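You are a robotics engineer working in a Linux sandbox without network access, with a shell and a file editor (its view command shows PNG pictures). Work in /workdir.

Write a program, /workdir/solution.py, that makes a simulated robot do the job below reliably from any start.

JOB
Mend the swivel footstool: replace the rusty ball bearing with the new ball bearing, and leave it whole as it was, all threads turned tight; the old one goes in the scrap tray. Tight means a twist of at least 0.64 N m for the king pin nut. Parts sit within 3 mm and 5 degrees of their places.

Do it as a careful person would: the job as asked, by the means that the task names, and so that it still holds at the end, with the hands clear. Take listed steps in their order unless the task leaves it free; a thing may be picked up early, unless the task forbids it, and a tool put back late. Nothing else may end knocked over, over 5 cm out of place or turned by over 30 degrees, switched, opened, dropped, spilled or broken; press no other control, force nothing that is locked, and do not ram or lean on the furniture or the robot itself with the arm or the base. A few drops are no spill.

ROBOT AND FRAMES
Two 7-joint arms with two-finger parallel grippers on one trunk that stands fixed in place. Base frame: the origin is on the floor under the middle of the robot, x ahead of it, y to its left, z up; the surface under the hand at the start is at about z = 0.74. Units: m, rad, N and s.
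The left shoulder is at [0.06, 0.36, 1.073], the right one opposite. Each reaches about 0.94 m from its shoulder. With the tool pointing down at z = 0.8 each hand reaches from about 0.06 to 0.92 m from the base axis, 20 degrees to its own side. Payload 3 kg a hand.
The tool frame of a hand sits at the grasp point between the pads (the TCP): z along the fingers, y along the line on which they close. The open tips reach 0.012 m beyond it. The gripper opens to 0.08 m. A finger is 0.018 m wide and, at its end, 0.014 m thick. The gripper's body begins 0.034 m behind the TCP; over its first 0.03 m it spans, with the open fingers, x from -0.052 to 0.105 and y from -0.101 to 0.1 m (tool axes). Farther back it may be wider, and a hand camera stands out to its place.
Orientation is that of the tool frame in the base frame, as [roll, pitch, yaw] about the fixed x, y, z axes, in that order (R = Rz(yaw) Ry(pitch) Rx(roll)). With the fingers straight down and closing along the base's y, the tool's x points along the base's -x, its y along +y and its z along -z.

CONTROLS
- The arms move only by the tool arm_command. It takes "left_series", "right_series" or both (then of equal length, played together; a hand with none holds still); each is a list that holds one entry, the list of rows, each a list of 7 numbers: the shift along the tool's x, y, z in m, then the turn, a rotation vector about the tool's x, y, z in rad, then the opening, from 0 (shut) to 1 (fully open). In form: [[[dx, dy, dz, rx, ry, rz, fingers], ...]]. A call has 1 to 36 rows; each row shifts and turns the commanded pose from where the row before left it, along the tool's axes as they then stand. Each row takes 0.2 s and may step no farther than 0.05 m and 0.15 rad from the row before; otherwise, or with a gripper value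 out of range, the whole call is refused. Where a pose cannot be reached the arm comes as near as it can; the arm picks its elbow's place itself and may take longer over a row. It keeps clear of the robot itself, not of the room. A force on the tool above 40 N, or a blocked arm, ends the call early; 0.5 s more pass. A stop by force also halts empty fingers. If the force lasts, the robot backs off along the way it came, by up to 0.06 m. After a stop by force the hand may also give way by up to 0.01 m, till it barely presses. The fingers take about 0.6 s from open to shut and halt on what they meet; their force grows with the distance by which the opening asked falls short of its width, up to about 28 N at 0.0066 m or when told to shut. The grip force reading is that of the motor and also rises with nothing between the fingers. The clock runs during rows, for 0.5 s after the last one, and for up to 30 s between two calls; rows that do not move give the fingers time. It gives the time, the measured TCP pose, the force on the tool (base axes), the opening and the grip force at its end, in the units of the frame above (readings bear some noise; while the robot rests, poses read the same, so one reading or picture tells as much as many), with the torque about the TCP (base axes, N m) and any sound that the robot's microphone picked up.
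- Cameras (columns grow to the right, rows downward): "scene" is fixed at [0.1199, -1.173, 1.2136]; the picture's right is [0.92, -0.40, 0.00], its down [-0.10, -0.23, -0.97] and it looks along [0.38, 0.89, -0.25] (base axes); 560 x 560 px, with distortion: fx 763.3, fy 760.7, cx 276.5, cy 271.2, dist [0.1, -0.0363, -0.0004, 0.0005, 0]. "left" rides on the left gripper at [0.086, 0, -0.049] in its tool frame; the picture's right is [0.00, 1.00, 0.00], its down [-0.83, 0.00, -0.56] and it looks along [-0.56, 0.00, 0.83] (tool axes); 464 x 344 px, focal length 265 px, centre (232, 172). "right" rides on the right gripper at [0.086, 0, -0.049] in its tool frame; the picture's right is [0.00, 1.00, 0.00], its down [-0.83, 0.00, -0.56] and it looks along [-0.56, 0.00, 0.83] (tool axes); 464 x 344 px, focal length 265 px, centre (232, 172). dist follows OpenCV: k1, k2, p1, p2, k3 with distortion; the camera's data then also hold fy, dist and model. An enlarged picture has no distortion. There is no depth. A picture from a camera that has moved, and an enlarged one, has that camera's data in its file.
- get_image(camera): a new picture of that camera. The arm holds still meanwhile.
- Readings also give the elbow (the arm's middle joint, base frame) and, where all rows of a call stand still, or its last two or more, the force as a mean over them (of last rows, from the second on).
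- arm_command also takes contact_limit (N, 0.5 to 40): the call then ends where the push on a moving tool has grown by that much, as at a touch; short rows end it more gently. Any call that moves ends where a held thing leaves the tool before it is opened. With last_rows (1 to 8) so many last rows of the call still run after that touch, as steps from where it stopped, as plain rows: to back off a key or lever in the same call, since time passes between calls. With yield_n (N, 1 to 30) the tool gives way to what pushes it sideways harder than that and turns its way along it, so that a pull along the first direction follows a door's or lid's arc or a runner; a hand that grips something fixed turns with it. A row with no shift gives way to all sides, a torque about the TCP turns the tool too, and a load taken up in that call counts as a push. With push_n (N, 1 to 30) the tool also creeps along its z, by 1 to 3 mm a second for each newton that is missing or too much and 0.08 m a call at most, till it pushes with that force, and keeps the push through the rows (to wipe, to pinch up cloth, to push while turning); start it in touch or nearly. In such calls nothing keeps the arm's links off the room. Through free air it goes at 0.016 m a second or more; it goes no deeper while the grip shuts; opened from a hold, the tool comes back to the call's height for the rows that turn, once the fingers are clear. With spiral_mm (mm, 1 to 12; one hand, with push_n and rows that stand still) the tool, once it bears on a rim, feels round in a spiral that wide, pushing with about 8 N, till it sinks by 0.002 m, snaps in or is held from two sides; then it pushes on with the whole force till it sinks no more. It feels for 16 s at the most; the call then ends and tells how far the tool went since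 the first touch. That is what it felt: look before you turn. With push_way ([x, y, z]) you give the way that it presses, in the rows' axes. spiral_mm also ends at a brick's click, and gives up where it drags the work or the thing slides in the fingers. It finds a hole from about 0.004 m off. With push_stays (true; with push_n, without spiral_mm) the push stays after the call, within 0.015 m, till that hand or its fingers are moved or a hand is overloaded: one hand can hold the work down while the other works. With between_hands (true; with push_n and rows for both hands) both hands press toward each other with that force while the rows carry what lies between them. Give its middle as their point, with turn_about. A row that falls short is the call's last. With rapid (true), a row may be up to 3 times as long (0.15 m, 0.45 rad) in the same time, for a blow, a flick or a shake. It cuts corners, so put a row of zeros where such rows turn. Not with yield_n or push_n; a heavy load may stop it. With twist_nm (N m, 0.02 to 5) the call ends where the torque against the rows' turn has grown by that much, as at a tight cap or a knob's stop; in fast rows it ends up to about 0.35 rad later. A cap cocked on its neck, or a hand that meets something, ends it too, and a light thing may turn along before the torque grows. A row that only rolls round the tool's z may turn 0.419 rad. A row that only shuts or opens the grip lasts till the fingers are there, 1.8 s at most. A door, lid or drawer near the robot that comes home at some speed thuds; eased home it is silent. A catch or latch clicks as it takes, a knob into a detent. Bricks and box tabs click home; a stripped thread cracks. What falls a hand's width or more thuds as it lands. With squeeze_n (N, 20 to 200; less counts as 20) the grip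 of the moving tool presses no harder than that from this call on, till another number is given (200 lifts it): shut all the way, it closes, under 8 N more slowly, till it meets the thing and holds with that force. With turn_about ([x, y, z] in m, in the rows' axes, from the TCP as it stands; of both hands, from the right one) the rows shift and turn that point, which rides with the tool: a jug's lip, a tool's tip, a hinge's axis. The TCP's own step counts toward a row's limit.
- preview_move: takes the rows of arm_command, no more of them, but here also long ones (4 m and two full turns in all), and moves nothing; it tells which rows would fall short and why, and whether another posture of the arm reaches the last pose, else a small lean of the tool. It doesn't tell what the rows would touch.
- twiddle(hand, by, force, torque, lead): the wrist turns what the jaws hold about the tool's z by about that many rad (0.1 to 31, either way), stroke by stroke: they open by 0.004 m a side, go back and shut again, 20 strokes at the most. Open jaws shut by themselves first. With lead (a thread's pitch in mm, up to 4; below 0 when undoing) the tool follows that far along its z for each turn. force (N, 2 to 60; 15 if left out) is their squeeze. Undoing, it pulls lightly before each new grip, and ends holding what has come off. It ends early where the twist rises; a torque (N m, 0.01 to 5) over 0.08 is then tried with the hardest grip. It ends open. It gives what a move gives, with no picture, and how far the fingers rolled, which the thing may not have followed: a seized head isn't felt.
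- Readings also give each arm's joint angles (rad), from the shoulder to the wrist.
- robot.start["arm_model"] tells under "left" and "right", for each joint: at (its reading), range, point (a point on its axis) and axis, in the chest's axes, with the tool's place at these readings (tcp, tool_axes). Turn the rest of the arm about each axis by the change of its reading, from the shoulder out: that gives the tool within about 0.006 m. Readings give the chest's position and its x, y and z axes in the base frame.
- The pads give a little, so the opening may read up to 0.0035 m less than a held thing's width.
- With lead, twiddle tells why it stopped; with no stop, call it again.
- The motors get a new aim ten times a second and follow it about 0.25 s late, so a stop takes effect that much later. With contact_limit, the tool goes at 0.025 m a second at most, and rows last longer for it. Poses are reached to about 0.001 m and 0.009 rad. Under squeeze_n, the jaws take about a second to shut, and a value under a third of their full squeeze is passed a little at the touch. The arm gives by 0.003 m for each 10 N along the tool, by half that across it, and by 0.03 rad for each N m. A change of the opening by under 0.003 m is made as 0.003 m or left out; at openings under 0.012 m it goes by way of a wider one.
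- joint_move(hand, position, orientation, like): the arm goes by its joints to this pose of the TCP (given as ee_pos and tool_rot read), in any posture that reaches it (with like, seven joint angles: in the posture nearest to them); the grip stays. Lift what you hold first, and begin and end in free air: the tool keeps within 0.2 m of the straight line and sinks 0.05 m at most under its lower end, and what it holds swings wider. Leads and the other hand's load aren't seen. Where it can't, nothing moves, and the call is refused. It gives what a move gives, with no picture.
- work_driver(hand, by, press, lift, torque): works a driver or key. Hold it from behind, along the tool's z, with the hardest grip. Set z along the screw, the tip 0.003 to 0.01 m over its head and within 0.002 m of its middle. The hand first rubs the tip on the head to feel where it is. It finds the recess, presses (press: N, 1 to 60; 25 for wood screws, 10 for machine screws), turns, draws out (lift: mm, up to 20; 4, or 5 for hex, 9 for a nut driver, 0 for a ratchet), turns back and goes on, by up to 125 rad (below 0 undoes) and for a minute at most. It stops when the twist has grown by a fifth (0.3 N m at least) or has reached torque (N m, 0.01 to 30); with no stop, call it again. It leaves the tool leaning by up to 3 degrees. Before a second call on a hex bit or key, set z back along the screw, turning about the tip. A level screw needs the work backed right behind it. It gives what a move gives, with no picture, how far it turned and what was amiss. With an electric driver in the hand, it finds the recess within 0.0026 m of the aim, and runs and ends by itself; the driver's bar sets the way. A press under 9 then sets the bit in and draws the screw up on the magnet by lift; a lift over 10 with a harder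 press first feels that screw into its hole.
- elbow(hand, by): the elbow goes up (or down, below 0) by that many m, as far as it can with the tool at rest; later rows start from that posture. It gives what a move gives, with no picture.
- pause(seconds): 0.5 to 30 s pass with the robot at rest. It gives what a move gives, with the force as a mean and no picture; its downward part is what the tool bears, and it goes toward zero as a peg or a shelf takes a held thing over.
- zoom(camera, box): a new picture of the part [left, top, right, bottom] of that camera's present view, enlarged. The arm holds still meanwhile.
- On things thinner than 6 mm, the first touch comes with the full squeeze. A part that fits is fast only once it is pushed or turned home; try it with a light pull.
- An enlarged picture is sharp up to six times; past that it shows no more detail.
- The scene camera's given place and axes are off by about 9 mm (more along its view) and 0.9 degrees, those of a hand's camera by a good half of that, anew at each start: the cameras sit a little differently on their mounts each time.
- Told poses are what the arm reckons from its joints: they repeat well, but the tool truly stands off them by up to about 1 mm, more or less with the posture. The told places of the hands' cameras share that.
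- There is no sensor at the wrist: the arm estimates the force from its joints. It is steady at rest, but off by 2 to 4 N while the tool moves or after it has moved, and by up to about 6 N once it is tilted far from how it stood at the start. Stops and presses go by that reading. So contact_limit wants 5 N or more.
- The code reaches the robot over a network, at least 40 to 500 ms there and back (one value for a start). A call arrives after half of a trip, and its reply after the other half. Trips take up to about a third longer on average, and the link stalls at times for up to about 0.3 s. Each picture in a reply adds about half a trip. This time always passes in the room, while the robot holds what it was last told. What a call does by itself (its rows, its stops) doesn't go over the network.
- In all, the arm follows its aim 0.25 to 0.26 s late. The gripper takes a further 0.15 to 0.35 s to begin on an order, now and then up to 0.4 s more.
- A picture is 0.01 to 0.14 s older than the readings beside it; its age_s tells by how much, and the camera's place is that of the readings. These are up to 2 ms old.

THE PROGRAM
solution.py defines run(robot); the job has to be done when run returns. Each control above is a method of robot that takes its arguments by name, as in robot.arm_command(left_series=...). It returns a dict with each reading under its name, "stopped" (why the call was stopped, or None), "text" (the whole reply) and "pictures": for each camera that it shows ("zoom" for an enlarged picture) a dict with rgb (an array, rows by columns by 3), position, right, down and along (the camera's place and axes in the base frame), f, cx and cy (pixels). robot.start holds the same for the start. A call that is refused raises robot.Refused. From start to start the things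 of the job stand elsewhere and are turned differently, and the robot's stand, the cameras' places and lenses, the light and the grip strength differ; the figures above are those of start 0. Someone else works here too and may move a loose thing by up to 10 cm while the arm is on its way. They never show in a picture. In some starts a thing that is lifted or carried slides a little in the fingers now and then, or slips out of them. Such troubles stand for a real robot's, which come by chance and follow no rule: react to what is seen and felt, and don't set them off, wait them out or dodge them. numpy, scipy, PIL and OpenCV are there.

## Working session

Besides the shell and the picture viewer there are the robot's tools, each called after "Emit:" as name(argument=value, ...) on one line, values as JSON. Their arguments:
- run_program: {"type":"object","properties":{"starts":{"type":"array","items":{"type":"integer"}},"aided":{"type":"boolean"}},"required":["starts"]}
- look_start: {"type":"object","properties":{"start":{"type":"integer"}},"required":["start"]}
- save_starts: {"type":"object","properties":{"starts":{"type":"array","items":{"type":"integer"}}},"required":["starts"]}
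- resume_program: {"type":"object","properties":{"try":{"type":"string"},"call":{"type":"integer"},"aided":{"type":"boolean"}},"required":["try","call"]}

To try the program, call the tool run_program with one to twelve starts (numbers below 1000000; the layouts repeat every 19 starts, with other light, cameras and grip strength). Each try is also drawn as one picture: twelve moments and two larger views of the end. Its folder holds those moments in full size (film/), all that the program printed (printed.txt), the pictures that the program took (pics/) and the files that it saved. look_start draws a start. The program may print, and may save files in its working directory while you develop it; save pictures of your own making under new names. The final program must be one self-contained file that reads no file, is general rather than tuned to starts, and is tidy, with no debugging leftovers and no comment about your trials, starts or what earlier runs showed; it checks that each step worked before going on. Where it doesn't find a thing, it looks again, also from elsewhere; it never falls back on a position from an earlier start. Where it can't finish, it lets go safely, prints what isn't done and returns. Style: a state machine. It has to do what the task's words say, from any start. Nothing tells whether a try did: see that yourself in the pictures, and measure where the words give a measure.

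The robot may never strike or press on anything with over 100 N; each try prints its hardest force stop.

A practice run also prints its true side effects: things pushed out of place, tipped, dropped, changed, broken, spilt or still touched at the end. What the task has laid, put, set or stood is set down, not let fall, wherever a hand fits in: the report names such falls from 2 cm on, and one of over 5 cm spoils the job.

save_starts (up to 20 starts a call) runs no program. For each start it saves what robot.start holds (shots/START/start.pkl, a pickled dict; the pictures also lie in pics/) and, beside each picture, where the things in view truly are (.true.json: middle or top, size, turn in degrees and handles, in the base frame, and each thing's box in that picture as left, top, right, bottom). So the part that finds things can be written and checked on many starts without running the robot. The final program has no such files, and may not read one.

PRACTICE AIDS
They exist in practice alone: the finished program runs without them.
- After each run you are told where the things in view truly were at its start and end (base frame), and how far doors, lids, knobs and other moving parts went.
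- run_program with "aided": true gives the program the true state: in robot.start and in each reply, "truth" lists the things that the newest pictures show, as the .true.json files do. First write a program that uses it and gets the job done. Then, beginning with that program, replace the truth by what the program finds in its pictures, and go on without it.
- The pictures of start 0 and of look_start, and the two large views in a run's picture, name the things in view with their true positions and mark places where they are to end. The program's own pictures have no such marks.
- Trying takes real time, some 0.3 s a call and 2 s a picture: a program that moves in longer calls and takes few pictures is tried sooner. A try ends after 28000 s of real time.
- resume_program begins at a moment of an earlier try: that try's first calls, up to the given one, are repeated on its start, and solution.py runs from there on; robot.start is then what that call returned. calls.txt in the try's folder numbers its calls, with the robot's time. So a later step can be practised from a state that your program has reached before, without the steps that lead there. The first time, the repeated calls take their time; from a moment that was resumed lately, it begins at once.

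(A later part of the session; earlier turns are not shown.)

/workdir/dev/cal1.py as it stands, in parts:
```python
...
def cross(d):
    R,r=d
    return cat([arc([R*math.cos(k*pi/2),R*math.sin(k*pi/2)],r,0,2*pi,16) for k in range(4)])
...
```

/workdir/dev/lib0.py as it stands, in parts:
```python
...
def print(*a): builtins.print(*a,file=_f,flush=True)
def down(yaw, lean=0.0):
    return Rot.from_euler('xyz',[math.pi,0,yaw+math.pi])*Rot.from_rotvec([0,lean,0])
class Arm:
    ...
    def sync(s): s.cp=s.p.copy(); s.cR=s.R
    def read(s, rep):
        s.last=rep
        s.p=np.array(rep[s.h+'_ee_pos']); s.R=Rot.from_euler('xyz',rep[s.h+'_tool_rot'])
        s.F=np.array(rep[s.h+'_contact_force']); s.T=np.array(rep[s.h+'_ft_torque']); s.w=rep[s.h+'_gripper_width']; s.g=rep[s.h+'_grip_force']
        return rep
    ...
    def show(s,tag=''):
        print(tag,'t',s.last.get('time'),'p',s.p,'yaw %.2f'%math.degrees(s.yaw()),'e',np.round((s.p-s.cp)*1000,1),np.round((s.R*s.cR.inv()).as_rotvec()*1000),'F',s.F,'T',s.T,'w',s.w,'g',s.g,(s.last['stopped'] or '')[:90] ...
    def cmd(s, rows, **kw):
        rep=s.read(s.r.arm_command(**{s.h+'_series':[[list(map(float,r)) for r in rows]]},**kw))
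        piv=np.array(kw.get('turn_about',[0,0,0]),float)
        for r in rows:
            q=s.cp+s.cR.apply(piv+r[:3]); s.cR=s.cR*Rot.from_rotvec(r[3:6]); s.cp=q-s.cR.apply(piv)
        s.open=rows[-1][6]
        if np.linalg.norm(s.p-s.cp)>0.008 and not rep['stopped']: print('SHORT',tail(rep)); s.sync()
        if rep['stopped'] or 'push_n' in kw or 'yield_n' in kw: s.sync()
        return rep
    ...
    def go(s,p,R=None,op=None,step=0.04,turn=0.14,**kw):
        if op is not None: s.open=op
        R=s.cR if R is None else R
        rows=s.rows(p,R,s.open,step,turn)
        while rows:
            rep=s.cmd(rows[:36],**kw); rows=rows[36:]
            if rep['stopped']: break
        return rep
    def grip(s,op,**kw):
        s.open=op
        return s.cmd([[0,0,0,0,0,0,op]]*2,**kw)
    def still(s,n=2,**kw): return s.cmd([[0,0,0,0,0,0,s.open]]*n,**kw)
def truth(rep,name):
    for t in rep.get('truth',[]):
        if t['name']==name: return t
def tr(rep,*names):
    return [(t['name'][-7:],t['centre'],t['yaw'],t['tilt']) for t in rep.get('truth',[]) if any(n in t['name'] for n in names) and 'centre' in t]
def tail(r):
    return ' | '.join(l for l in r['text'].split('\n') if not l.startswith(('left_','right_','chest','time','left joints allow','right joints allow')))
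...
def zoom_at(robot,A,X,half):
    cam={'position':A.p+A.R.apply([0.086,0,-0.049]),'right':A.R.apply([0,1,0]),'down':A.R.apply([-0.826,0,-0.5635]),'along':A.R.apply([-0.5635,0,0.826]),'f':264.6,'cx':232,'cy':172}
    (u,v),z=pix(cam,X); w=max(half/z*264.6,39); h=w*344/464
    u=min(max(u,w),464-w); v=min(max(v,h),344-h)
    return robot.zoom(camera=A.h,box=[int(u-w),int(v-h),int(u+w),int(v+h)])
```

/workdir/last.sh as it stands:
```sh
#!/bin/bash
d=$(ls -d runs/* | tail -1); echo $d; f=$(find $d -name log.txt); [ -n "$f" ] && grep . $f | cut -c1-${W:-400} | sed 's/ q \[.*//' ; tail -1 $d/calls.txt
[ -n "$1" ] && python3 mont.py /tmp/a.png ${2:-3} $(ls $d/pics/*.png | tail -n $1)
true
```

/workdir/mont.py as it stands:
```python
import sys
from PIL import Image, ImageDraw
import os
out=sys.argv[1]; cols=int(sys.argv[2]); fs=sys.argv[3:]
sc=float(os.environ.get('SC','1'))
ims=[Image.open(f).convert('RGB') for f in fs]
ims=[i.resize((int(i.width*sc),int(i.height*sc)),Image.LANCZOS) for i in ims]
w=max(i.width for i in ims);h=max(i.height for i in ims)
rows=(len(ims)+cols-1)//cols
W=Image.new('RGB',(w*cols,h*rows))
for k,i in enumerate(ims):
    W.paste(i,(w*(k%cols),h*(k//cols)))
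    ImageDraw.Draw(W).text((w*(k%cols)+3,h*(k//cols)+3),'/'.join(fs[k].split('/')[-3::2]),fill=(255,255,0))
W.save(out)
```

View /tmp/a.png

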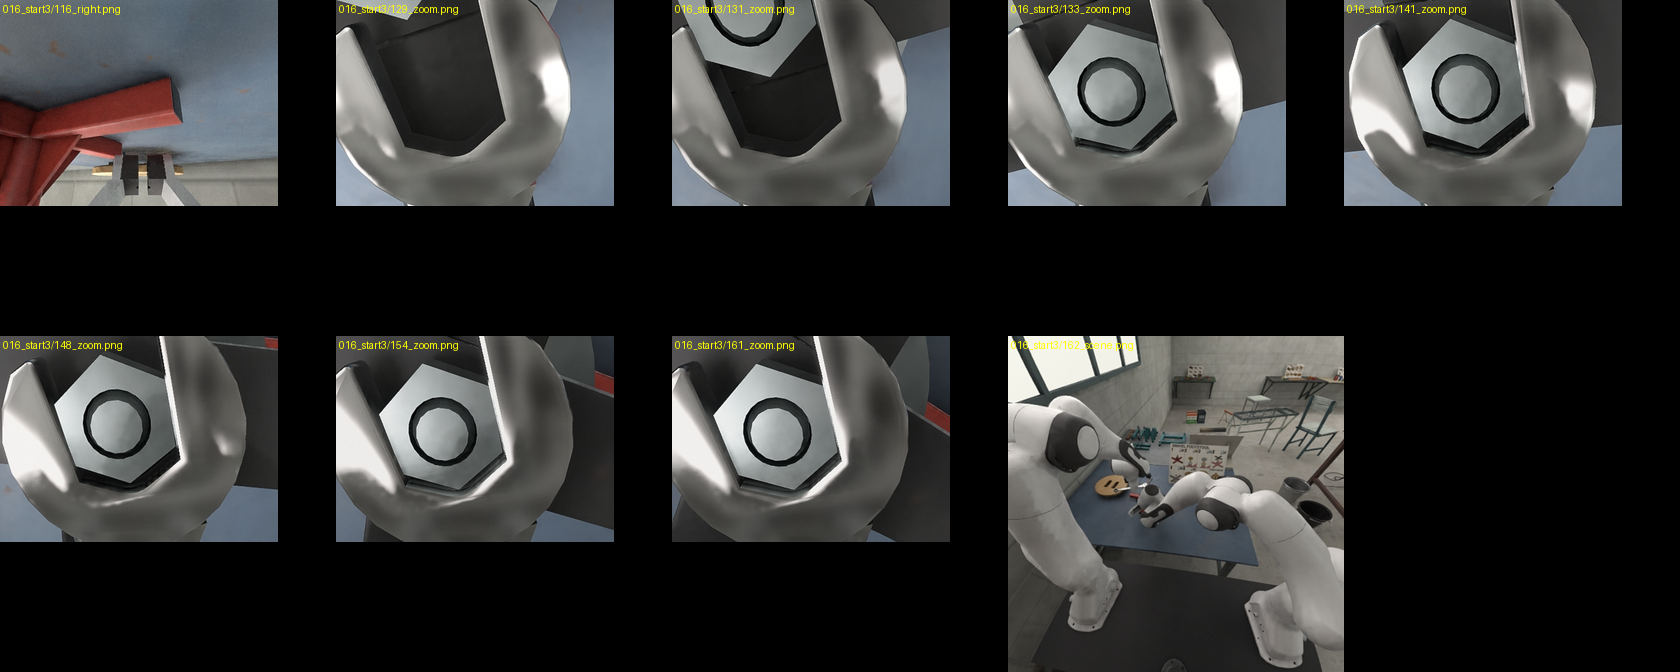

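```bash
cd /workdir; sed -i 's/if np.linalg.norm(s.p-s.cp)>0.008 and/if np.linalg.norm(s.p-s.cp)>0.02 and/' dev/lib0.py; cat > dev/e1.py <<'EOF'
def run(robot):
    L=Arm(robot,'left'); H=Arm(robot,'right')
    N=np.array([0.6058,0.2825,0.8835]); th=math.radians(262.5); J=np.array([0.0653,-0.0037,0.0071]); a=math.radians(16.85)
    u=np.array([math.cos(th),math.sin(th),0]); v=np.array([-u[1],u[0],0])
    R=down(th-a-math.pi)
    def at(back,z): return np.array([*(N-back*u)[:2],z])-R.apply(J)
    def rel():
        j=L.p+L.R.apply(J)-N; return np.round(np.array([j@u,j@v,j[2]])*1000,2)
    def z():
        r=robot.zoom(camera='left',box=[112,0,352,178]); print(tr(r,'nut','base','cross','spanner'))
    L.go([0.56,-0.02,0.95]); L.go(at(0.022,0.94),R)
    f=math.radians(262); P=np.array([0.606+0.07*math.cos(f),0.281+0.07*math.sin(f),0.89]); d=P-[0.06,-0.36,0]; az=math.atan2(d[1],d[0])
    RH=down(az,-0.6); back=np.array([math.cos(az),math.sin(az),0])
    H.go(P-0.12*back+[0,0,0.08],RH,op=0.06); H.show('R'); print(H.last['right_joint angles'])
    H.go(P+[0,0,0.015]); H.show('R')
    robot.get_image(camera='right')
    H.go(P-[0,0,0.015],contact_limit=6); H.show('R touch')
    for i in range(7):
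        r=H.go(H.cp-[0,0,0.002]); H.show('R press')
        if H.F[2]>15: break
    L.go(at(0.022,0.8825),R,contact_limit=5); L.still(); L.show(); print(rel()); z()
    def zig(n,adv,amp):
        rows=[]; y=0
        for i in range(n):
            y1=amp*(1 if i%2 else -1) if i<n-1 else 0
            rows+=[[*L.cR.inv().apply(u*adv/2+v*(y1-y)/2),0,0,0,0]]*2; y=y1
        return L.cmd(rows,contact_limit=10)
    zig(9,0.001,0.0015); L.show('zig'); print(rel())
    L.go(L.cp+(-0.0015-rel()[0]/1000)*u,contact_limit=8,step=0.004); L.show('in'); print(rel())
    z()
    L.still(3); F0=L.F.copy();T0=L.T.copy()
    piv=L.R.inv().apply(N-L.p); piv[2]=0
    for i in range(9):
        r=L.cmd([[0,0,0,0,0,-0.07,0]],turn_about=list(piv))
        tq=(L.T-T0+np.cross(L.p-N,L.F-F0))[2]
        L.show('tq %.2f'%tq+str(r['right_contact_force']))
        if i%3==2: z()
        if abs(tq)>3: break
    robot.get_image(camera='scene')
    L.cmd([[0,0,0,0,0,0.04,0]],turn_about=list(piv))
    w=L.R.apply([math.cos(a),-math.sin(a),0])
    L.go(L.cp-0.025*w,contact_limit=10,step=0.005); L.show('out'); z()
    L.go(L.cp+[0,0,0.06])
    H.go(H.p+[0,0,0.03]); H.go(P-0.12*back+[0,0,0.08]); H.go([0.4,-0.45,1.1],down(0))
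    L.go([0.45,0.1,0.95],down(math.radians(45))); L.go([0.45,0.1,0.77]); L.go([0.45,0.1,0.745],contact_limit=5); L.show('down'); L.grip(0.5); L.go([0.45,0.1,0.95])
    L.go(N+[0,0,0.06],down(0),op=0.4); r=zoom_at(robot,L,N,0.02); print(tr(r,'nut','base','cross','spanner'))
EOF
cat dev/lib0.py dev/e1.py > solution.py
```

```text
(no output)
```

Emit:
resume_program(try="011_start3", call=85, aided=true)

```text
start 3: the program ran to its end; ended at 203 s after 46 calls; force stops 0; side effects: none; picture: runs/017_start3/film.png
truly, at the start (base frame, m): footstool base middle [0.606, 0.281, 0.812], turned -8.0 degrees; new ball bearing middle [0.717, 0.013, 0.745], turned -103.0 degrees; seat cross middle [0.606, 0.281, 0.871], turned -8.0 degrees; round wooden seat middle [0.606, 0.281, 0.886], turned -8.0 degrees; swivel scrap top [0.711, -0.14, 0.744], turned -92.0 degrees; spanner middle [0.587, -0.025, 0.745], turned -109.0 degrees; scrap tray middle [0.711, -0.14, 0.752], turned -92.0 degrees
truly, at the end (base frame, m): footstool base middle [0.606, 0.281, 0.812], turned -8.0 degrees; new ball bearing middle [0.717, 0.013, 0.745], turned -103.0 degrees; bearing ring middle [0.607, 0.282, 0.862], turned -7.0 degrees; seat cross middle [0.606, 0.282, 0.871], turned -7.0 degrees; round wooden seat middle [0.687, 0.581, 0.763], turned -8.0 degrees; king pin nut middle [0.606, 0.281, 0.88], turned -8.0 degrees; swivel scrap top [0.711, -0.14, 0.744], turned -92.0 degrees; spanner middle [0.469, 0.117, 0.745], turned -134.0 degrees; leaflet middle [0.9, -0.04, 0.873], turned -90.0 degrees
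```

```bash
cd /workdir; SC=0.6 W=200 ./last.sh 9 5
```

```text
runs/017_start3
R t 142.1 p [0.5146 0.1227 0.9701] yaw 46.56 e [ 0.4 -1.5  0.1] [-6.  1. -5.] F [0.  0.  0.1] T [ 0.14 -0.02  0.07] w 0.0054 g 0.0 
[0.756, 0.314, 0.047, 2.176, -0.112, 0.056, 0.089]
R t 143.8 p [0.5965 0.2104 0.9057] yaw 46.63 e [ 0.2 -1.3  0.7] [-2.  2. -4.] F [ 1.  -1.9  0. ] T [0.22 0.01 0.1 ] w 0.0054 g 0.0 
R touch t 146.3 p [0.5967 0.2101 0.8905] yaw 46.63 e [0. 0. 0.] [0. 0. 0.] F [ 0.9 -0.9  1.4] T [ 0.2  -0.02  0.01] w 0.0054 g 0.2 stopped in row 1 (right hand): the force on the tool changed by as mu
R press t 147.5 p [0.5964 0.2097 0.8894] yaw 46.63 e [-0.3 -0.4  0.9] [0. 0. 0.] F [ 1.2 -2.2  3.7] T [0.23 0.07 0.06] w 0.0054 g 0.1 
R press t 148.6 p [0.5964 0.2097 0.8891] yaw 46.67 e [-0.3 -0.4  2.6] [ 2. -1.  1.] F [ 1.  -2.8  6. ] T [0.21 0.09 0.09] w 0.0054 g 0.1 
R press t 149.6 p [0.5964 0.2096 0.8889] yaw 46.67 e [-0.3 -0.5  4.4] [ 3. -2.  1.] F [ 0.4 -3.6  8.7] T [0.23 0.12 0.1 ] w 0.0054 g 0.1 
R press t 150.7 p [0.5965 0.2099 0.8887] yaw 46.73 e [-0.2 -0.2  6.2] [ 6. -2.  2.] F [-0.1 -4.4 11.6] T [0.23 0.14 0.11] w 0.0054 g 0.0 
R press t 151.8 p [0.5965 0.2098 0.8885] yaw 46.73 e [-0.2 -0.3  8. ] [ 7. -3.  2.] F [-0.6 -5.1 14.5] T [0.24 0.18 0.14] w 0.0054 g 0.1 
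R press t 152.9 p [0.5966 0.2098 0.8883] yaw 46.80 e [-0.1 -0.3  9.8] [ 9. -3.  3.] F [-1.4 -5.8 17.5] T [0.24 0.2  0.14] w 0.0054 g 0.2 
 t 157.4 p [0.6307 0.3651 0.8919] yaw 66.10 e [-1.5 -0.2  2.3] [10. -0.  8.] F [-0.3 -0.5  0.2] T [ 0.05 -0.14  0.12] w 0.018 g 29.3 
[-21.53  -0.99   0.7 ]
[('ol base', [0.606, 0.281, 0.812], -8.0, 0), ('t cross', [0.606, 0.281, 0.871], -7.0, 2), ('pin nut', [0.606, 0.281, 0.88], -8.0, 0), ('spanner', [0.642, 0.388, 0.878], -113.0, 8)]
zig t 161.8 p [0.6312 0.3628 0.8912] yaw 66.21 e [0. 0. 0.] [0. 0. 0.] F [ 0.2 -1.  -1.3] T [ 0.06 -0.14  0.06] w 0.018 g 29.1 stopped in row 15 (left hand): the force on the tool changed by as much a
[-19.31  -0.06  -0.2 ]
in t 163.7 p [0.6292 0.3456 0.8911] yaw 66.21 e [ 0.3  0.5 -0.1] [ 2. -1.  0.] F [ 0.3  1.1 -0.3] T [-0.18  0.07  0.05] w 0.018 g 29.3 
[-2.01  0.2  -0.43]
[('ol base', [0.606, 0.281, 0.812], -8.0, 0), ('t cross', [0.607, 0.282, 0.871], -7.0, 1), ('pin nut', [0.606, 0.281, 0.88], -8.0, 0), ('spanner', [0.641, 0.369, 0.877], -113.0, 8)]
tq -0.09[0.3, -2.2, 3.5] t 166.8 p [0.625  0.3469 0.8915] yaw 70.05 e [0.6 0.3 0.3] [ 0.  1. -3.] F [ 1.2  0.3 -0.2] T [0.02 0.06 0.02] w 0.018 g 29.3 
tq 0.00[-0.2, -2.7, 4.0] t 167.8 p [0.6207 0.3477 0.8917] yaw 74.12 e [ 0.9 -0.1  0.5] [ 2.  1. -2.] F [ 0.6  0.7 -0.8] T [-0.03  0.08  0.07] w 0.018 g 29.3 
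tq -0.03[0.3, -2.1, 3.8] t 168.9 p [0.6158 0.3494 0.8914] yaw 78.30 e [0.7 0.7 0.2] [0. 3. 1.] F [ 1.1 -0.2 -0.3] T [0.02 0.03 0.08] w 0.018 g 29.4 
[('ol base', [0.606, 0.281, 0.812], -8.0, 0), ('t cross', [0.606, 0.282, 0.871], -7.0, 0), ('pin nut', [0.606, 0.281, 0.88], -8.0, 0), ('spanner', [0.622, 0.374, 0.878], -101.0, 8)]
tq -0.04[0.3, -2.1, 4.2] t 170.6 p [0.6107 0.3495 0.8914] yaw 82.14 e [0.3 0.3 0.2] [ 2.  3. -2.] F [ 1.2 -0.4 -0.3] T [0.1  0.15 0.07] w 0.018 g 28.9 
tq -0.03[0.2, -2.2, 4.1] t 171.7 p [0.6059 0.3496 0.8917] yaw 86.27 e [0.2 0.2 0.5] [2. 4. 0.] F [1.  0.9 0.2] T [-0.13  0.05  0.06] w 0.018 g 29.0 
tq -0.02[0.9, -2.2, 3.6] t 172.8 p [0.6007 0.3493 0.8913] yaw 90.33 e [-0.3  0.1  0.1] [3. 0. 1.] F [ 0.5  0.7 -0.6] T [-0.05 -0.05  0.03] w 0.018 g 29.0 
[('ol base', [0.606, 0.281, 0.812], -8.0, 0), ('t cross', [0.606, 0.282, 0.871], -7.0, 0), ('pin nut', [0.606, 0.281, 0.88], -8.0, 0), ('spanner', [0.602, 0.375, 0.878], -89.0, 8)]
tq -0.04[-0.2, -2.3, 4.2] t 174.4 p [0.5975 0.3483 0.8911] yaw 94.11 e [ 1.2 -0.4 -0.1] [ 4. -1. -3.] F [ 1.2  0.4 -1.8] T [-0.08  0.09  0.05] w 0.018 g 29.4 
tq 0.00[1.1, -1.1, 3.1] t 175.5 p [0.5921 0.3478 0.8909] yaw 98.29 e [ 0.5 -0.2 -0.3] [ 2.  0. -0.] F [ 0.6  0.4 -0.8] T [-0.06  0.    0.05] w 0.018 g 29.1 
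tq -0.01[1.0, -1.3, 3.3] t 176.6 p [0.5879 0.3475 0.8909] yaw 102.36 e [ 0.9  0.7 -0.3] [-0.  3.  1.] F [ 0.7  0.1 -1.1] T [-0.08  0.02  0.04] w 0.018 g 29.1 
[('ol base', [0.606, 0.281, 0.812], -8.0, 0), ('t cross', [0.606, 0.282, 0.871], -7.0, 1), ('pin nut', [0.606, 0.281, 0.88], -8.0, 0), ('spanner', [0.584, 0.372, 0.877], -77.0, 8)]
out t 180.7 p [0.579  0.3705 0.8915] yaw 100.18 e [0.7 0.7 0.1] [0. 0. 3.] F [-0.1 -1.6 -1.1] T [ 0.13 -0.13 -0.01] w 0.018 g 29.5 
[('ol base', [0.606, 0.281, 0.812], -8.0, 0), ('t cross', [0.606, 0.282, 0.871], -7.0, 1), ('pin nut', [0.606, 0.281, 0.88], -8.0, 0), ('spanner', [0.576, 0.395, 0.877], -79.0, 8)]
down t 196.3 p [0.4503 0.1002 0.7533] yaw 45.01 e [0. 0. 0.] [0. 0. 0.] F [ 0.2 -0.6  1.2] T [-0.01 -0.06  0.18] w 0.018 g 28.6 stopped in row 1 (left hand): the force on the tool changed by as much a
[('ol base', [0.606, 0.281, 0.812], -8.0, 0), ('t cross', [0.606, 0.282, 0.871], -7.0, 0), ('pin nut', [0.606, 0.281, 0.88], -8.0, 0), ('spanner', [0.469, 0.117, 0.745], -134.0, 1)]
131 202.6 s zoom
```

View /tmp/a.png

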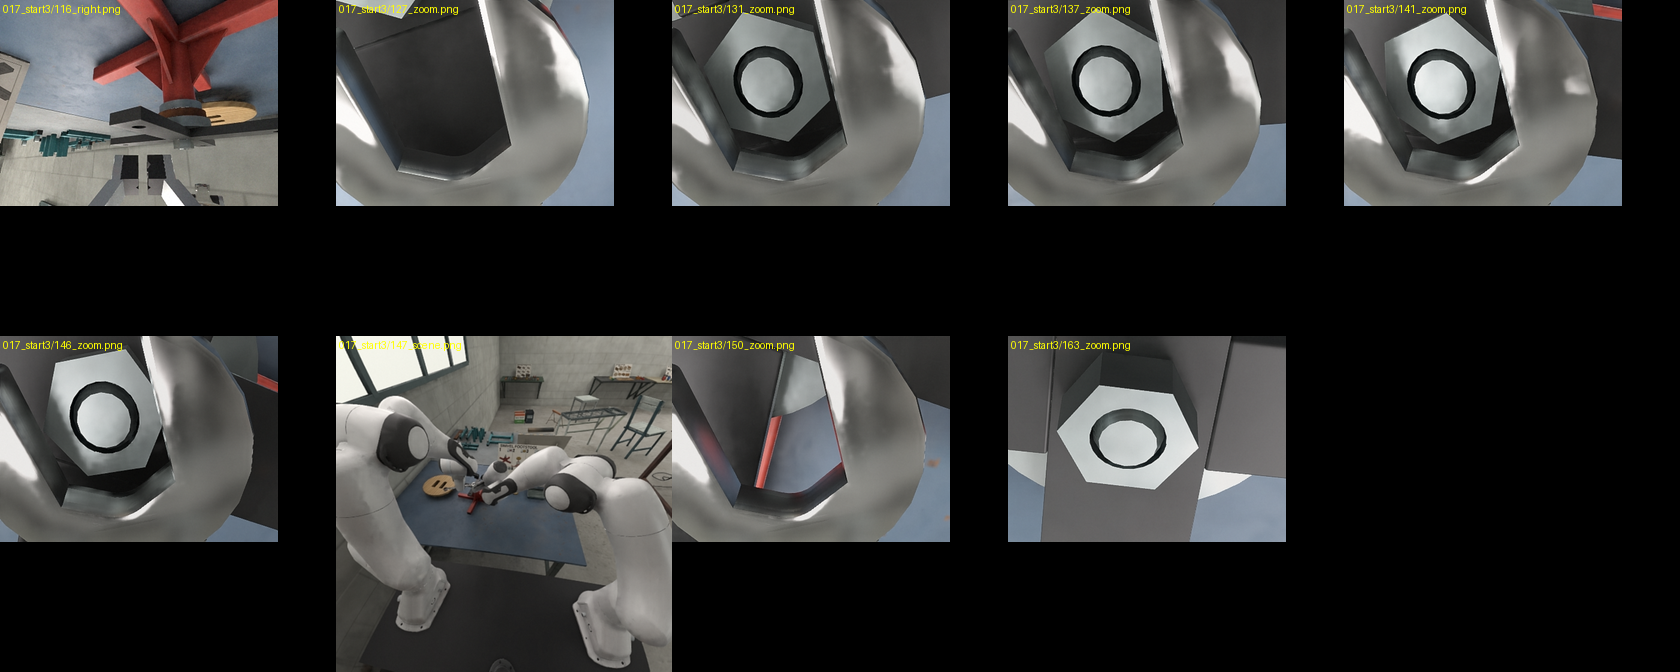

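```bash
cd /workdir; python3 - <<'EOF'
s=open('dev/e1.py').read()
press='''    H.go(P-[0,0,0.015],contact_limit=6); H.show('R touch')
    for i in range(7):
        r=H.go(H.cp-[0,0,0.002]); H.show('R press')
        if H.F[2]>15: break
'''
s=s.replace(press,'')
s=s.replace("    L.still(3); F0","    H.sync(); H.go(P-[0,0,0.015],contact_limit=6); H.show('R touch'); H.go(H.cp-[0,0,0.012],step=0.002); H.show('R press'); L.sync()\n    L.still(3); F0")
s=s.replace("0.8825","0.8832")
s+='''    c=truth(r,'king pin nut'); yaw=math.radians((c['yaw']+30)%60-30-90+60)
    L.go(N+[0,0,0.03],down(yaw+math.radians(30)),op=0.35); L.go(N+[0,0,0.0055]); L.show('at nut')
    for i in range(6):
        r=L.read(robot.twiddle(hand='left',by=-12,lead=-1.5,force=20)); L.sync(); L.show('tw'); print(tail(r))
        r=robot.zoom(camera='left',box=[152,222,312,342]); print(tr(r,'nut','base','cross'))
        if L.g>5: break
'''
open('dev/e1.py','w').write(s)
EOF
cat dev/lib0.py dev/e1.py > solution.py
```

```text
(no output)
```

Emit:
resume_program(try="011_start3", call=85, aided=true)

```text
start 3: the program ran to its end; ended at 470 s after 55 calls; force stops 1, the hardest at 40 N; side effects: swivel foot is still touched; picture: runs/018_start3/film.png
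truly, at the start (base frame, m): footstool base middle [0.606, 0.281, 0.812], turned -8.0 degrees; new ball bearing middle [0.717, 0.013, 0.745], turned -103.0 degrees; seat cross middle [0.606, 0.281, 0.871], turned -8.0 degrees; round wooden seat middle [0.606, 0.281, 0.886], turned -8.0 degrees; swivel scrap top [0.711, -0.14, 0.744], turned -92.0 degrees; spanner middle [0.587, -0.025, 0.745], turned -109.0 degrees; scrap tray middle [0.711, -0.14, 0.752], turned -92.0 degrees
truly, at the end (base frame, m): footstool base middle [0.605, 0.283, 0.812], turned -7.0 degrees; new ball bearing middle [0.717, 0.013, 0.745], turned -103.0 degrees; bearing ring middle [0.604, 0.283, 0.862], turned -7.0 degrees; seat cross middle [0.604, 0.283, 0.871], turned -6.0 degrees; round wooden seat middle [0.687, 0.581, 0.763], turned -8.0 degrees; king pin nut middle [0.605, 0.283, 0.88], turned -7.0 degrees; swivel scrap top [0.711, -0.14, 0.744], turned -92.0 degrees; spanner middle [0.47, 0.118, 0.745], turned -134.0 degrees; leaflet middle [0.9, -0.04, 0.873], turned -90.0 degrees
```

```bash
cd /workdir; SC=0.6 W=420 ./last.sh 10 5
```

```text
runs/018_start3
R t 142.1 p [0.5146 0.1227 0.9701] yaw 46.56 e [ 0.4 -1.5  0.1] [-6.  1. -5.] F [0.  0.  0.1] T [ 0.13 -0.03  0.06] w 0.0054 g 0.0 
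[0.756, 0.314, 0.047, 2.176, -0.112, 0.056, 0.089]
R t 143.8 p [0.5965 0.2104 0.9057] yaw 46.63 e [ 0.2 -1.3  0.7] [-2.  2. -4.] F [ 1.  -1.9  0.1] T [0.22 0.01 0.1 ] w 0.0054 g 0.0 
 t 148.8 p [0.6308 0.3651 0.8919] yaw 66.10 e [-1.4 -0.2  1.6] [10. -0.  8.] F [-0.6 -0.5  0.5] T [-0.06 -0.06  0.19] w 0.018 g 29.3 
[-21.54  -0.89   0.7 ]
[('ol base', [0.606, 0.281, 0.812], -8.0, 0), ('t cross', [0.606, 0.281, 0.871], -8.0, 0), ('pin nut', [0.606, 0.281, 0.88], -8.0, 0), ('spanner', [0.642, 0.388, 0.877], -113.0, 9)]
zig t 154.1 p [0.6303 0.3568 0.8913] yaw 66.10 e [-0.7  0.4  1. ] [10. -0.  8.] F [-0.6 -0.1 -0.9] T [-0.07 -0.12  0.12] w 0.018 g 29.0 
[-13.25  -0.31   0.1 ]
in t 155.6 p [0.6287 0.3447 0.8918] yaw 65.98 e [-0.8 -0.1  1.5] [10. -0.  6.] F [-1.2  0.7 -1.5] T [-0.08 -0.13  0.08] w 0.018 g 29.0 
[-1.07 -0.44  0.6 ]
[('ol base', [0.606, 0.281, 0.812], -8.0, 0), ('t cross', [0.606, 0.281, 0.871], -8.0, 0), ('pin nut', [0.606, 0.281, 0.88], -8.0, 0), ('spanner', [0.64, 0.368, 0.877], -113.0, 9)]
R touch t 158.2 p [0.5963 0.211  0.8903] yaw 46.63 e [0. 0. 0.] [0. 0. 0.] F [ 0.1 -1.2  0.9] T [ 0.35 -0.1   0.17] w 0.0054 g 0.0 stopped in row 1 (right hand): the force on the tool changed by as much as was asked; the 
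R press t 160.5 p [0.5966 0.2101 0.8888] yaw 46.73 e [ 0.3 -0.9 10.5] [ 8. -4.  2.] F [-1.8 -5.1 16.4] T [0.35 0.14 0.27] w 0.0054 g 0.1 
tq -0.06[0.3, -5.1, 16.7] t 163.1 p [0.6235 0.3469 0.8923] yaw 70.11 e [-0.8  0.8  0.5] [ 2. -2.  2.] F [1.3 0.1 0.5] T [ 0.11 -0.07  0.09] w 0.018 g 28.8 
tq -0.04[0.4, -5.1, 16.6] t 165.0 p [0.62   0.3481 0.8925] yaw 74.18 e [0.2 0.9 0.7] [ 4. -2.  3.] F [1.  0.  0.6] T [0.   0.04 0.1 ] w 0.018 g 28.9 
tq -0.06[0.6, -4.7, 16.5] t 166.1 p [0.6156 0.3489 0.8924] yaw 77.90 e [0.4 0.9 0.6] [-4. -5. -2.] F [ 1.2 -0.9  0.9] T [ 0.06 -0.07  0.1 ] w 0.018 g 29.5 
[('ol base', [0.606, 0.281, 0.812], -8.0, 0), ('t cross', [0.606, 0.281, 0.871], -6.0, 2), ('pin nut', [0.606, 0.281, 0.88], -8.0, 0), ('spanner', [0.622, 0.374, 0.881], -101.0, 4)]
tq -0.13[0.6, -4.8, 16.6] t 167.7 p [0.6108 0.3489 0.8925] yaw 82.02 e [0.3 0.4 0.7] [-3. -4. -0.] F [2.3 0.2 3.1] T [0.04 0.09 0.09] w 0.018 g 28.6 
tq 0.01[0.5, -4.6, 16.5] t 168.8 p [0.6053 0.3496 0.8924] yaw 86.09 e [-0.6  1.   0.6] [-3. -4.  1.] F [0.7 0.1 2.1] T [0.08 0.   0.13] w 0.018 g 28.7 
tq -0.12[0.5, -4.9, 16.7] t 170.0 p [0.6013 0.3494 0.8923] yaw 90.10 e [0.1 0.9 0.5] [-5.  1.  1.] F [2.2 1.2 1.4] T [0.04 0.09 0.11] w 0.018 g 29.3 
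[('ol base', [0.606, 0.281, 0.812], -8.0, 0), ('t cross', [0.606, 0.281, 0.871], -6.0, 2), ('pin nut', [0.606, 0.281, 0.88], -8.0, 0), ('spanner', [0.602, 0.375, 0.881], -89.0, 4)]
tq -0.06[0.6, -4.9, 16.6] t 171.7 p [0.5961 0.348  0.8918] yaw 94.29 e [-0.5  0.1 -0. ] [-5.  1.  4.] F [1.1 1.1 1.4] T [-0.17  0.02  0.1 ] w 0.018 g 29.1 
tq -0.11[1.5, -4.2, 15.8] t 172.8 p [0.5917 0.3471 0.8913] yaw 98.30 e [-0.3 -0.  -0.5] [0. 1. 4.] F [ 0.4  1.  -1.5] T [-0.1   0.    0.01] w 0.018 g 28.9 
tq -0.09[1.2, -4.2, 16.0] t 173.8 p [0.5877 0.347  0.8912] yaw 102.02 e [ 0.2  1.  -0.6] [-1.  3. -1.] F [ 0.5  0.8 -0.9] T [-0.12 -0.01  0.03] w 0.018 g 29.2 
[('ol base', [0.606, 0.281, 0.812], -8.0, 0), ('t cross', [0.606, 0.281, 0.871], -6.0, 2), ('pin nut', [0.606, 0.281, 0.88], -8.0, 0), ('spanner', [0.584, 0.372, 0.879], -77.0, 6)]
out t 178.0 p [0.5783 0.3695 0.8922] yaw 100.13 e [-0.5  0.5  0.2] [-1.  0.  6.] F [ 1.1 -1.  -1.7] T [ 0.05 -0.03 -0.02] w 0.018 g 29.1 
[('ol base', [0.606, 0.281, 0.812], -8.0, 0), ('t cross', [0.606, 0.281, 0.871], -6.0, 2), ('pin nut', [0.606, 0.281, 0.88], -8.0, 0), ('spanner', [0.575, 0.395, 0.879], -79.0, 6)]
down t 193.9 p [0.4506 0.1004 0.753 ] yaw 44.90 e [0. 0. 0.] [0. 0. 0.] F [-0.6  0.9  1.2] T [-0.13 -0.05  0.05] w 0.018 g 28.6 stopped in row 1 (left hand): the force on the tool changed by as much as was asked; the c
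[('ol base', [0.606, 0.281, 0.812], -8.0, 0), ('t cross', [0.606, 0.282, 0.871], -6.0, 0), ('pin nut', [0.606, 0.281, 0.88], -8.0, 0), ('spanner', [0.47, 0.118, 0.745], -134.0, 1)]
at nut t 203.8 p [0.6041 0.2831 0.8882] yaw -7.48 e [-1.7  0.6 -0.8] [-7.  1.  9.] F [-0.4 -0.2  0.4] T [-0.08 -0.1   0.08] w 0.0281 g 0.1 
tw t 248.0 p [0.6061 0.2816 0.8902] yaw -64.89 e [0. 0. 0.] [0. 0. 0.] F [-0.7  0.3 -0.4] T [ 0.02 -0.1  -0.01] w 0.0306 g 0.0 it turns too hard, or the strokes slip, at about 0.35 N m
head pan, tilt: [0.143, 0.803] | fingers rolled: -3.979 | strokes: 6 | stopped: it turns too hard, or the strokes slip, at about 0.35 N m
[('ol base', [0.606, 0.282, 0.812], -8.0, 0), ('t cross', [0.606, 0.282, 0.871], -6.0, 0), ('pin nut', [0.606, 0.282, 0.88], -8.0, 0)]
tw t 281.2 p [0.6058 0.2814 0.89  ] yaw -7.48 e [0. 0. 0.] [0. 0. 0.] F [ 0.6 -0.3 -0.1] T [-0.02  0.09  0.03] w 0.0306 g 0.0 it turns too hard, or the strokes slip, at about 0.39 N m
head pan, tilt: [0.143, 0.803] | fingers rolled: -1.571 | strokes: 5 | stopped: it turns too hard, or the strokes slip, at about 0.39 N m
[('ol base', [0.606, 0.282, 0.812], -8.0, 0), ('t cross', [0.606, 0.282, 0.871], -6.0, 0), ('pin nut', [0.606, 0.282, 0.88], -8.0, 0)]
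tw t 328.4 p [0.6059 0.2815 0.8905] yaw -23.97 e [0. 0. 0.] [0. 0. 0.] F [ 0.5 -0.2 -0.9] T [-0.02 -0.03  0.02] w 0.0306 g 0.0 it turns too hard, or the strokes slip, at about 0.39 N m
head pan, tilt: [0.143, 0.803] | fingers rolled: -4.259 | strokes: 6 | stopped: it turns too hard, or the strokes slip, at about 0.39 N m
[('ol base', [0.606, 0.282, 0.812], -8.0, 0), ('t cross', [0.606, 0.282, 0.871], -6.0, 0), ('pin nut', [0.606, 0.282, 0.88], -8.0, 0)]
tw t 396.2 p [0.606  0.2819 0.8935] yaw -136.13 e [0. 0. 0.] [0. 0. 0.] F [-0.9  0.1 -0.8] T [-0.11 -0.16  0.07] w 0.0292 g 0.0 
head pan, tilt: [0.143, 0.803] | fingers rolled: -8.535 | strokes: 8
[('ol base', [0.606, 0.282, 0.812], -8.0, 0), ('t cross', [0.606, 0.282, 0.871], -6.0, 0), ('pin nut', [0.606, 0.282, 0.88], -8.0, 0)]
tw t 419.4 p [0.6045 0.2822 0.894 ] yaw -23.86 e [0. 0. 0.] [0. 0. 0.] F [-0.8  0.5  1.1] T [-0.15 -0.08  0.08] w 0.0295 g 0.1 it turns too hard, or the strokes slip, at about 0.51 N m
head pan, tilt: [0.143, 0.803] | fingers rolled: -2.409 | strokes: 3 | stopped: it turns too hard, or the strokes slip, at about 0.51 N m
[('ol base', [0.606, 0.282, 0.812], -8.0, 0), ('t cross', [0.606, 0.282, 0.871], -6.0, 0), ('pin nut', [0.606, 0.282, 0.88], -8.0, 0)]
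tw t 469.4 p [0.6041 0.2829 0.8969] yaw 91.43 e [0. 0. 0.] [0. 0. 0.] F [-3.4  0.4  5.8] T [-0.15 -0.13 -0.01] w 0.0 g 22.6 the force on the tool passed its limit at 40 N (the readings are from after the stop); the
head pan, tilt: [0.143, 0.803] | stops so far: 1, the hardest at 40 N | stopped: the force on the tool passed its limit at 40 N (the readings are from after the stop); the commanded pose is now the measured one | fingers rolled: -3.281 | strokes: 6
[('ol base', [0.605, 0.283, 0.812], -7.0, 0), ('t cross', [0.604, 0.283, 0.871], -6.0, 0), ('pin nut', [0.605, 0.283, 0.88], -7.0, 0)]
140 469.8 s zoom
```

View /tmp/a.png

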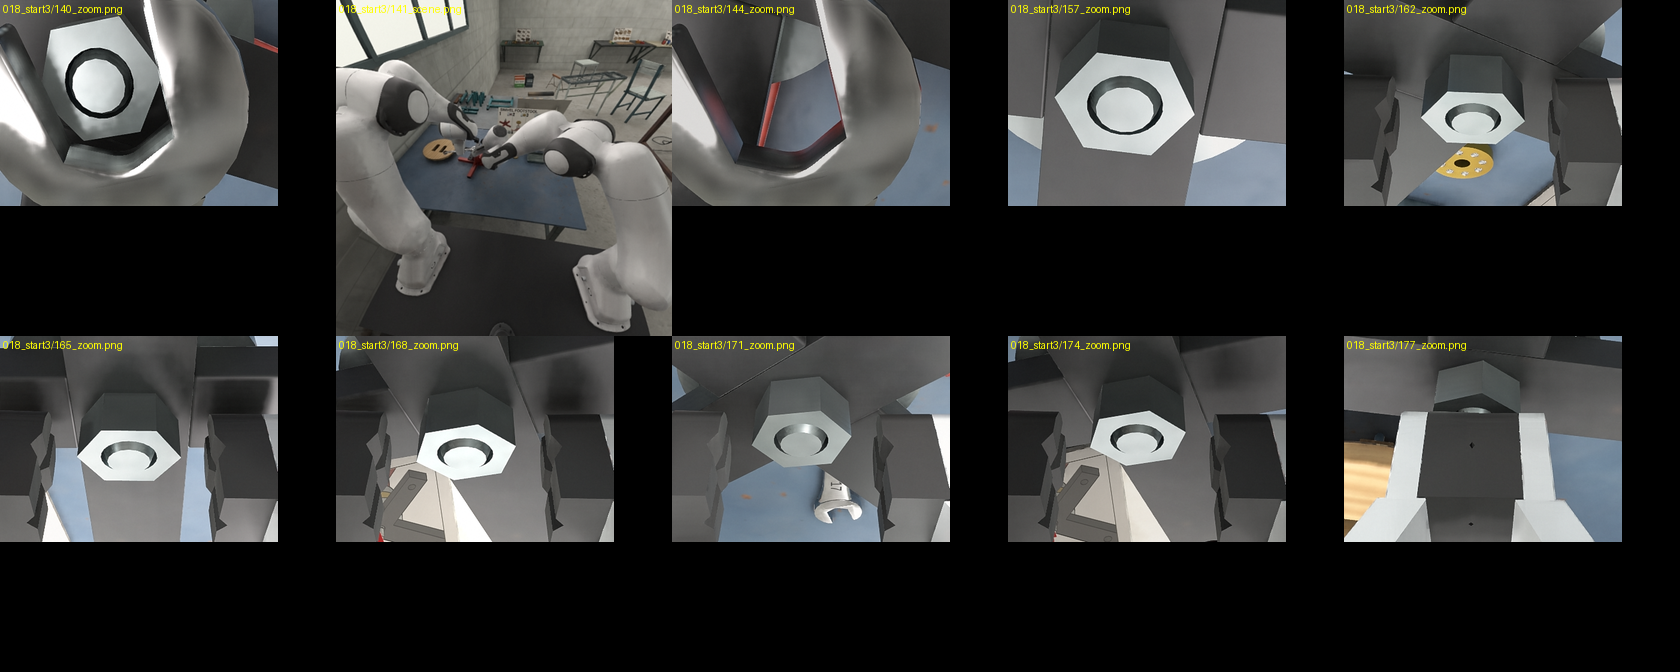

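```bash
cd /workdir; cat > dev/e1.py <<'EOF'
def run(robot):
    L=Arm(robot,'left'); H=Arm(robot,'right'); L.open=0; H.open=0.06
    N=np.array([0.6058,0.2855,0.8835]); a=math.radians(16.85)
    w=L.R.apply([math.cos(a),-math.sin(a),0])
    L.go(L.cp-0.025*w,step=0.005); L.show('out')
    L.go(L.cp+[0,0,0.06])
    H.go(H.p+[0,0,0.02]); H.go(H.p+[-0.07,-0.1,0.1]); H.go([0.4,-0.45,1.1],down(0))
    L.go([0.45,0.1,0.95],down(math.radians(45))); L.go([0.45,0.1,0.77]); L.go([0.45,0.1,0.745],contact_limit=5); L.show('down'); L.grip(0.5); L.go([0.45,0.1,0.95])
    L.go(N+[0,0,0.06],down(0),op=0.4); r=zoom_at(robot,L,N,0.02); print(tr(r,'nut','base','cross','spanner'))
    c=truth(r,'king pin nut'); yaw=math.radians((c['yaw']+30)%60-30-90+60)
    L.go(N+[0,0,0.03],down(yaw+math.radians(30)),op=0.35); L.go(N+[0,0,0.0055]); L.show('at nut')
    for i in range(6):
        r=L.read(robot.twiddle(hand='left',by=-12,lead=-1.5,force=20)); L.sync(); L.show('tw'); print(tail(r))
        r=robot.zoom(camera='left',box=[152,222,312,342]); print(tr(r,'nut','base','cross'))
        if L.g>5: break
EOF
cat dev/lib0.py dev/e1.py > solution.py
```

```text
(no output)
```

Emit:
resume_program(try="016_start3", call=130, aided=true)

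```text
start 3: the program ran to its end; ended at 586 s after 26 calls; force stops 1, the hardest at 40 N; side effects: none; picture: runs/019_start3/film.png
truly, at the start (base frame, m): footstool base middle [0.606, 0.281, 0.812], turned -8.0 degrees; new ball bearing middle [0.717, 0.013, 0.745], turned -103.0 degrees; seat cross middle [0.606, 0.281, 0.871], turned -8.0 degrees; round wooden seat middle [0.606, 0.281, 0.886], turned -8.0 degrees; swivel scrap top [0.711, -0.14, 0.744], turned -92.0 degrees; spanner middle [0.587, -0.025, 0.745], turned -109.0 degrees; scrap tray middle [0.711, -0.14, 0.752], turned -92.0 degrees
truly, at the end (base frame, m): footstool base middle [0.604, 0.282, 0.812], turned -8.0 degrees; new ball bearing middle [0.717, 0.013, 0.745], turned -103.0 degrees; bearing ring middle [0.604, 0.282, 0.862], turned -6.0 degrees; seat cross middle [0.605, 0.282, 0.871], turned 9.0 degrees; round wooden seat middle [0.687, 0.581, 0.763], turned -8.0 degrees; king pin nut middle [0.604, 0.282, 0.88], turned -8.0 degrees; swivel scrap top [0.711, -0.14, 0.744], turned -92.0 degrees; spanner middle [0.47, 0.117, 0.745], turned -134.0 degrees; leaflet middle [0.9, -0.04, 0.873], turned -90.0 degrees
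```

```bash
cd /workdir; SC=0.6 W=320 ./last.sh 5 5
```

```text
runs/019_start3
out t 195.7 p [0.5624 0.3626 0.8909] yaw 112.10 e [-0.6 -0.6  0.8] [ 8. -0.  9.] F [-0.1 -0.4 -1.7] T [ 0.02 -0.09  0.05] w 0.018 g 29.0 
down t 211.8 p [0.452  0.1    0.7534] yaw 45.07 e [0. 0. 0.] [0. 0. 0.] F [1.4 0.4 1.1] T [-0.15  0.05  0.24] w 0.018 g 29.1 stopped in row 1 (left hand): the force on the tool changed by as much as was asked; the c
[('ol base', [0.607, 0.282, 0.812], -8.0, 0), ('t cross', [0.607, 0.282, 0.871], 9.0, 0), ('pin nut', [0.607, 0.282, 0.88], -8.0, 0), ('spanner', [0.47, 0.117, 0.745], -134.0, 1)]
at nut t 221.9 p [0.6062 0.2846 0.89  ] yaw -7.60 e [ 0.4 -0.9  1. ] [-1.  4.  7.] F [-0.4  0.4  0.7] T [-0.1  -0.11  0.  ] w 0.0281 g 0.1 
tw t 266.2 p [0.6059 0.283  0.8905] yaw -65.41 e [0. 0. 0.] [0. 0. 0.] F [-0.2 -0.3 -0.8] T [ 0.09 -0.07  0.06] w 0.0306 g 0.0 it turns too hard, or the strokes slip, at about 0.31 N m
head pan, tilt: [0.143, 0.803] | stops so far: 1, the hardest at 40 N | fingers rolled: -3.979 | strokes: 6 | stopped: it turns too hard, or the strokes slip, at about 0.31 N m
[('ol base', [0.606, 0.283, 0.812], -8.0, 0), ('t cross', [0.607, 0.282, 0.871], 9.0, 0), ('pin nut', [0.606, 0.283, 0.88], -8.0, 0)]
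tw t 297.9 p [0.606  0.2824 0.8904] yaw -23.12 e [0. 0. 0.] [0. 0. 0.] F [-0.6  0.1 -0.1] T [-0.08 -0.09 -0.06] w 0.0299 g 0.1 it turns too hard, or the strokes slip, at about 0.41 N m
head pan, tilt: [0.143, 0.803] | stops so far: 1, the hardest at 40 N | fingers rolled: -1.571 | strokes: 5 | stopped: it turns too hard, or the strokes slip, at about 0.41 N m
[('ol base', [0.606, 0.283, 0.812], -8.0, 0), ('t cross', [0.607, 0.282, 0.871], 9.0, 0), ('pin nut', [0.606, 0.283, 0.88], -8.0, 0)]
tw t 369.0 p [0.6048 0.2824 0.8921] yaw 171.52 e [0. 0. 0.] [0. 0. 0.] F [-0.5  0.2  0.2] T [-0.21 -0.11  0.09] w 0.0292 g 0.0 it turns too hard, or the strokes slip, at about 0.27 N m
head pan, tilt: [0.143, 0.803] | stops so far: 1, the hardest at 40 N | fingers rolled: -7.278 | strokes: 9 | stopped: it turns too hard, or the strokes slip, at about 0.27 N m
[('ol base', [0.605, 0.282, 0.812], -8.0, 0), ('t cross', [0.606, 0.282, 0.871], 9.0, 0), ('pin nut', [0.605, 0.282, 0.88], -8.0, 0)]
tw t 440.1 p [0.6048 0.2834 0.8941] yaw 80.19 e [0. 0. 0.] [0. 0. 0.] F [-1.  -0.1  0.7] T [-0.06 -0.21  0.06] w 0.0295 g 0.1 
head pan, tilt: [0.143, 0.803] | stops so far: 1, the hardest at 40 N | fingers rolled: -10.908 | strokes: 9
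[('ol base', [0.605, 0.283, 0.812], -8.0, 0), ('t cross', [0.606, 0.282, 0.871], 9.0, 0), ('pin nut', [0.605, 0.283, 0.88], -8.0, 0)]
tw t 526.3 p [0.604  0.2824 0.8939] yaw -74.17 e [0. 0. 0.] [0. 0. 0.] F [ 0.2  0.8 -0.2] T [-0.04 -0.03  0.  ] w 0.0274 g 0.1 it turns too hard, or the strokes slip, at about 0.61 N m
head pan, tilt: [0.143, 0.803] | stops so far: 1, the hardest at 40 N | fingers rolled: -3.735 | strokes: 8 | stopped: it turns too hard, or the strokes slip, at about 0.61 N m
[('ol base', [0.604, 0.282, 0.812], -8.0, 0), ('t cross', [0.605, 0.282, 0.871], 9.0, 0), ('pin nut', [0.604, 0.282, 0.88], -8.0, 0)]
tw t 585.1 p [0.6042 0.2817 0.8936] yaw -143.79 e [0. 0. 0.] [0. 0. 0.] F [-0.7 -0.1  0.4] T [-0.07 -0.17 -0.02] w 0.0295 g 0.1 it turns too hard, or the strokes slip, at about 0.42 N m
head pan, tilt: [0.143, 0.803] | stops so far: 1, the hardest at 40 N | fingers rolled: -2.775 | strokes: 7 | stopped: it turns too hard, or the strokes slip, at about 0.42 N m
[('ol base', [0.604, 0.282, 0.812], -8.0, 0), ('t cross', [0.605, 0.282, 0.871], 9.0, 0), ('pin nut', [0.604, 0.282, 0.88], -8.0, 0)]
156 585.4 s zoom
```

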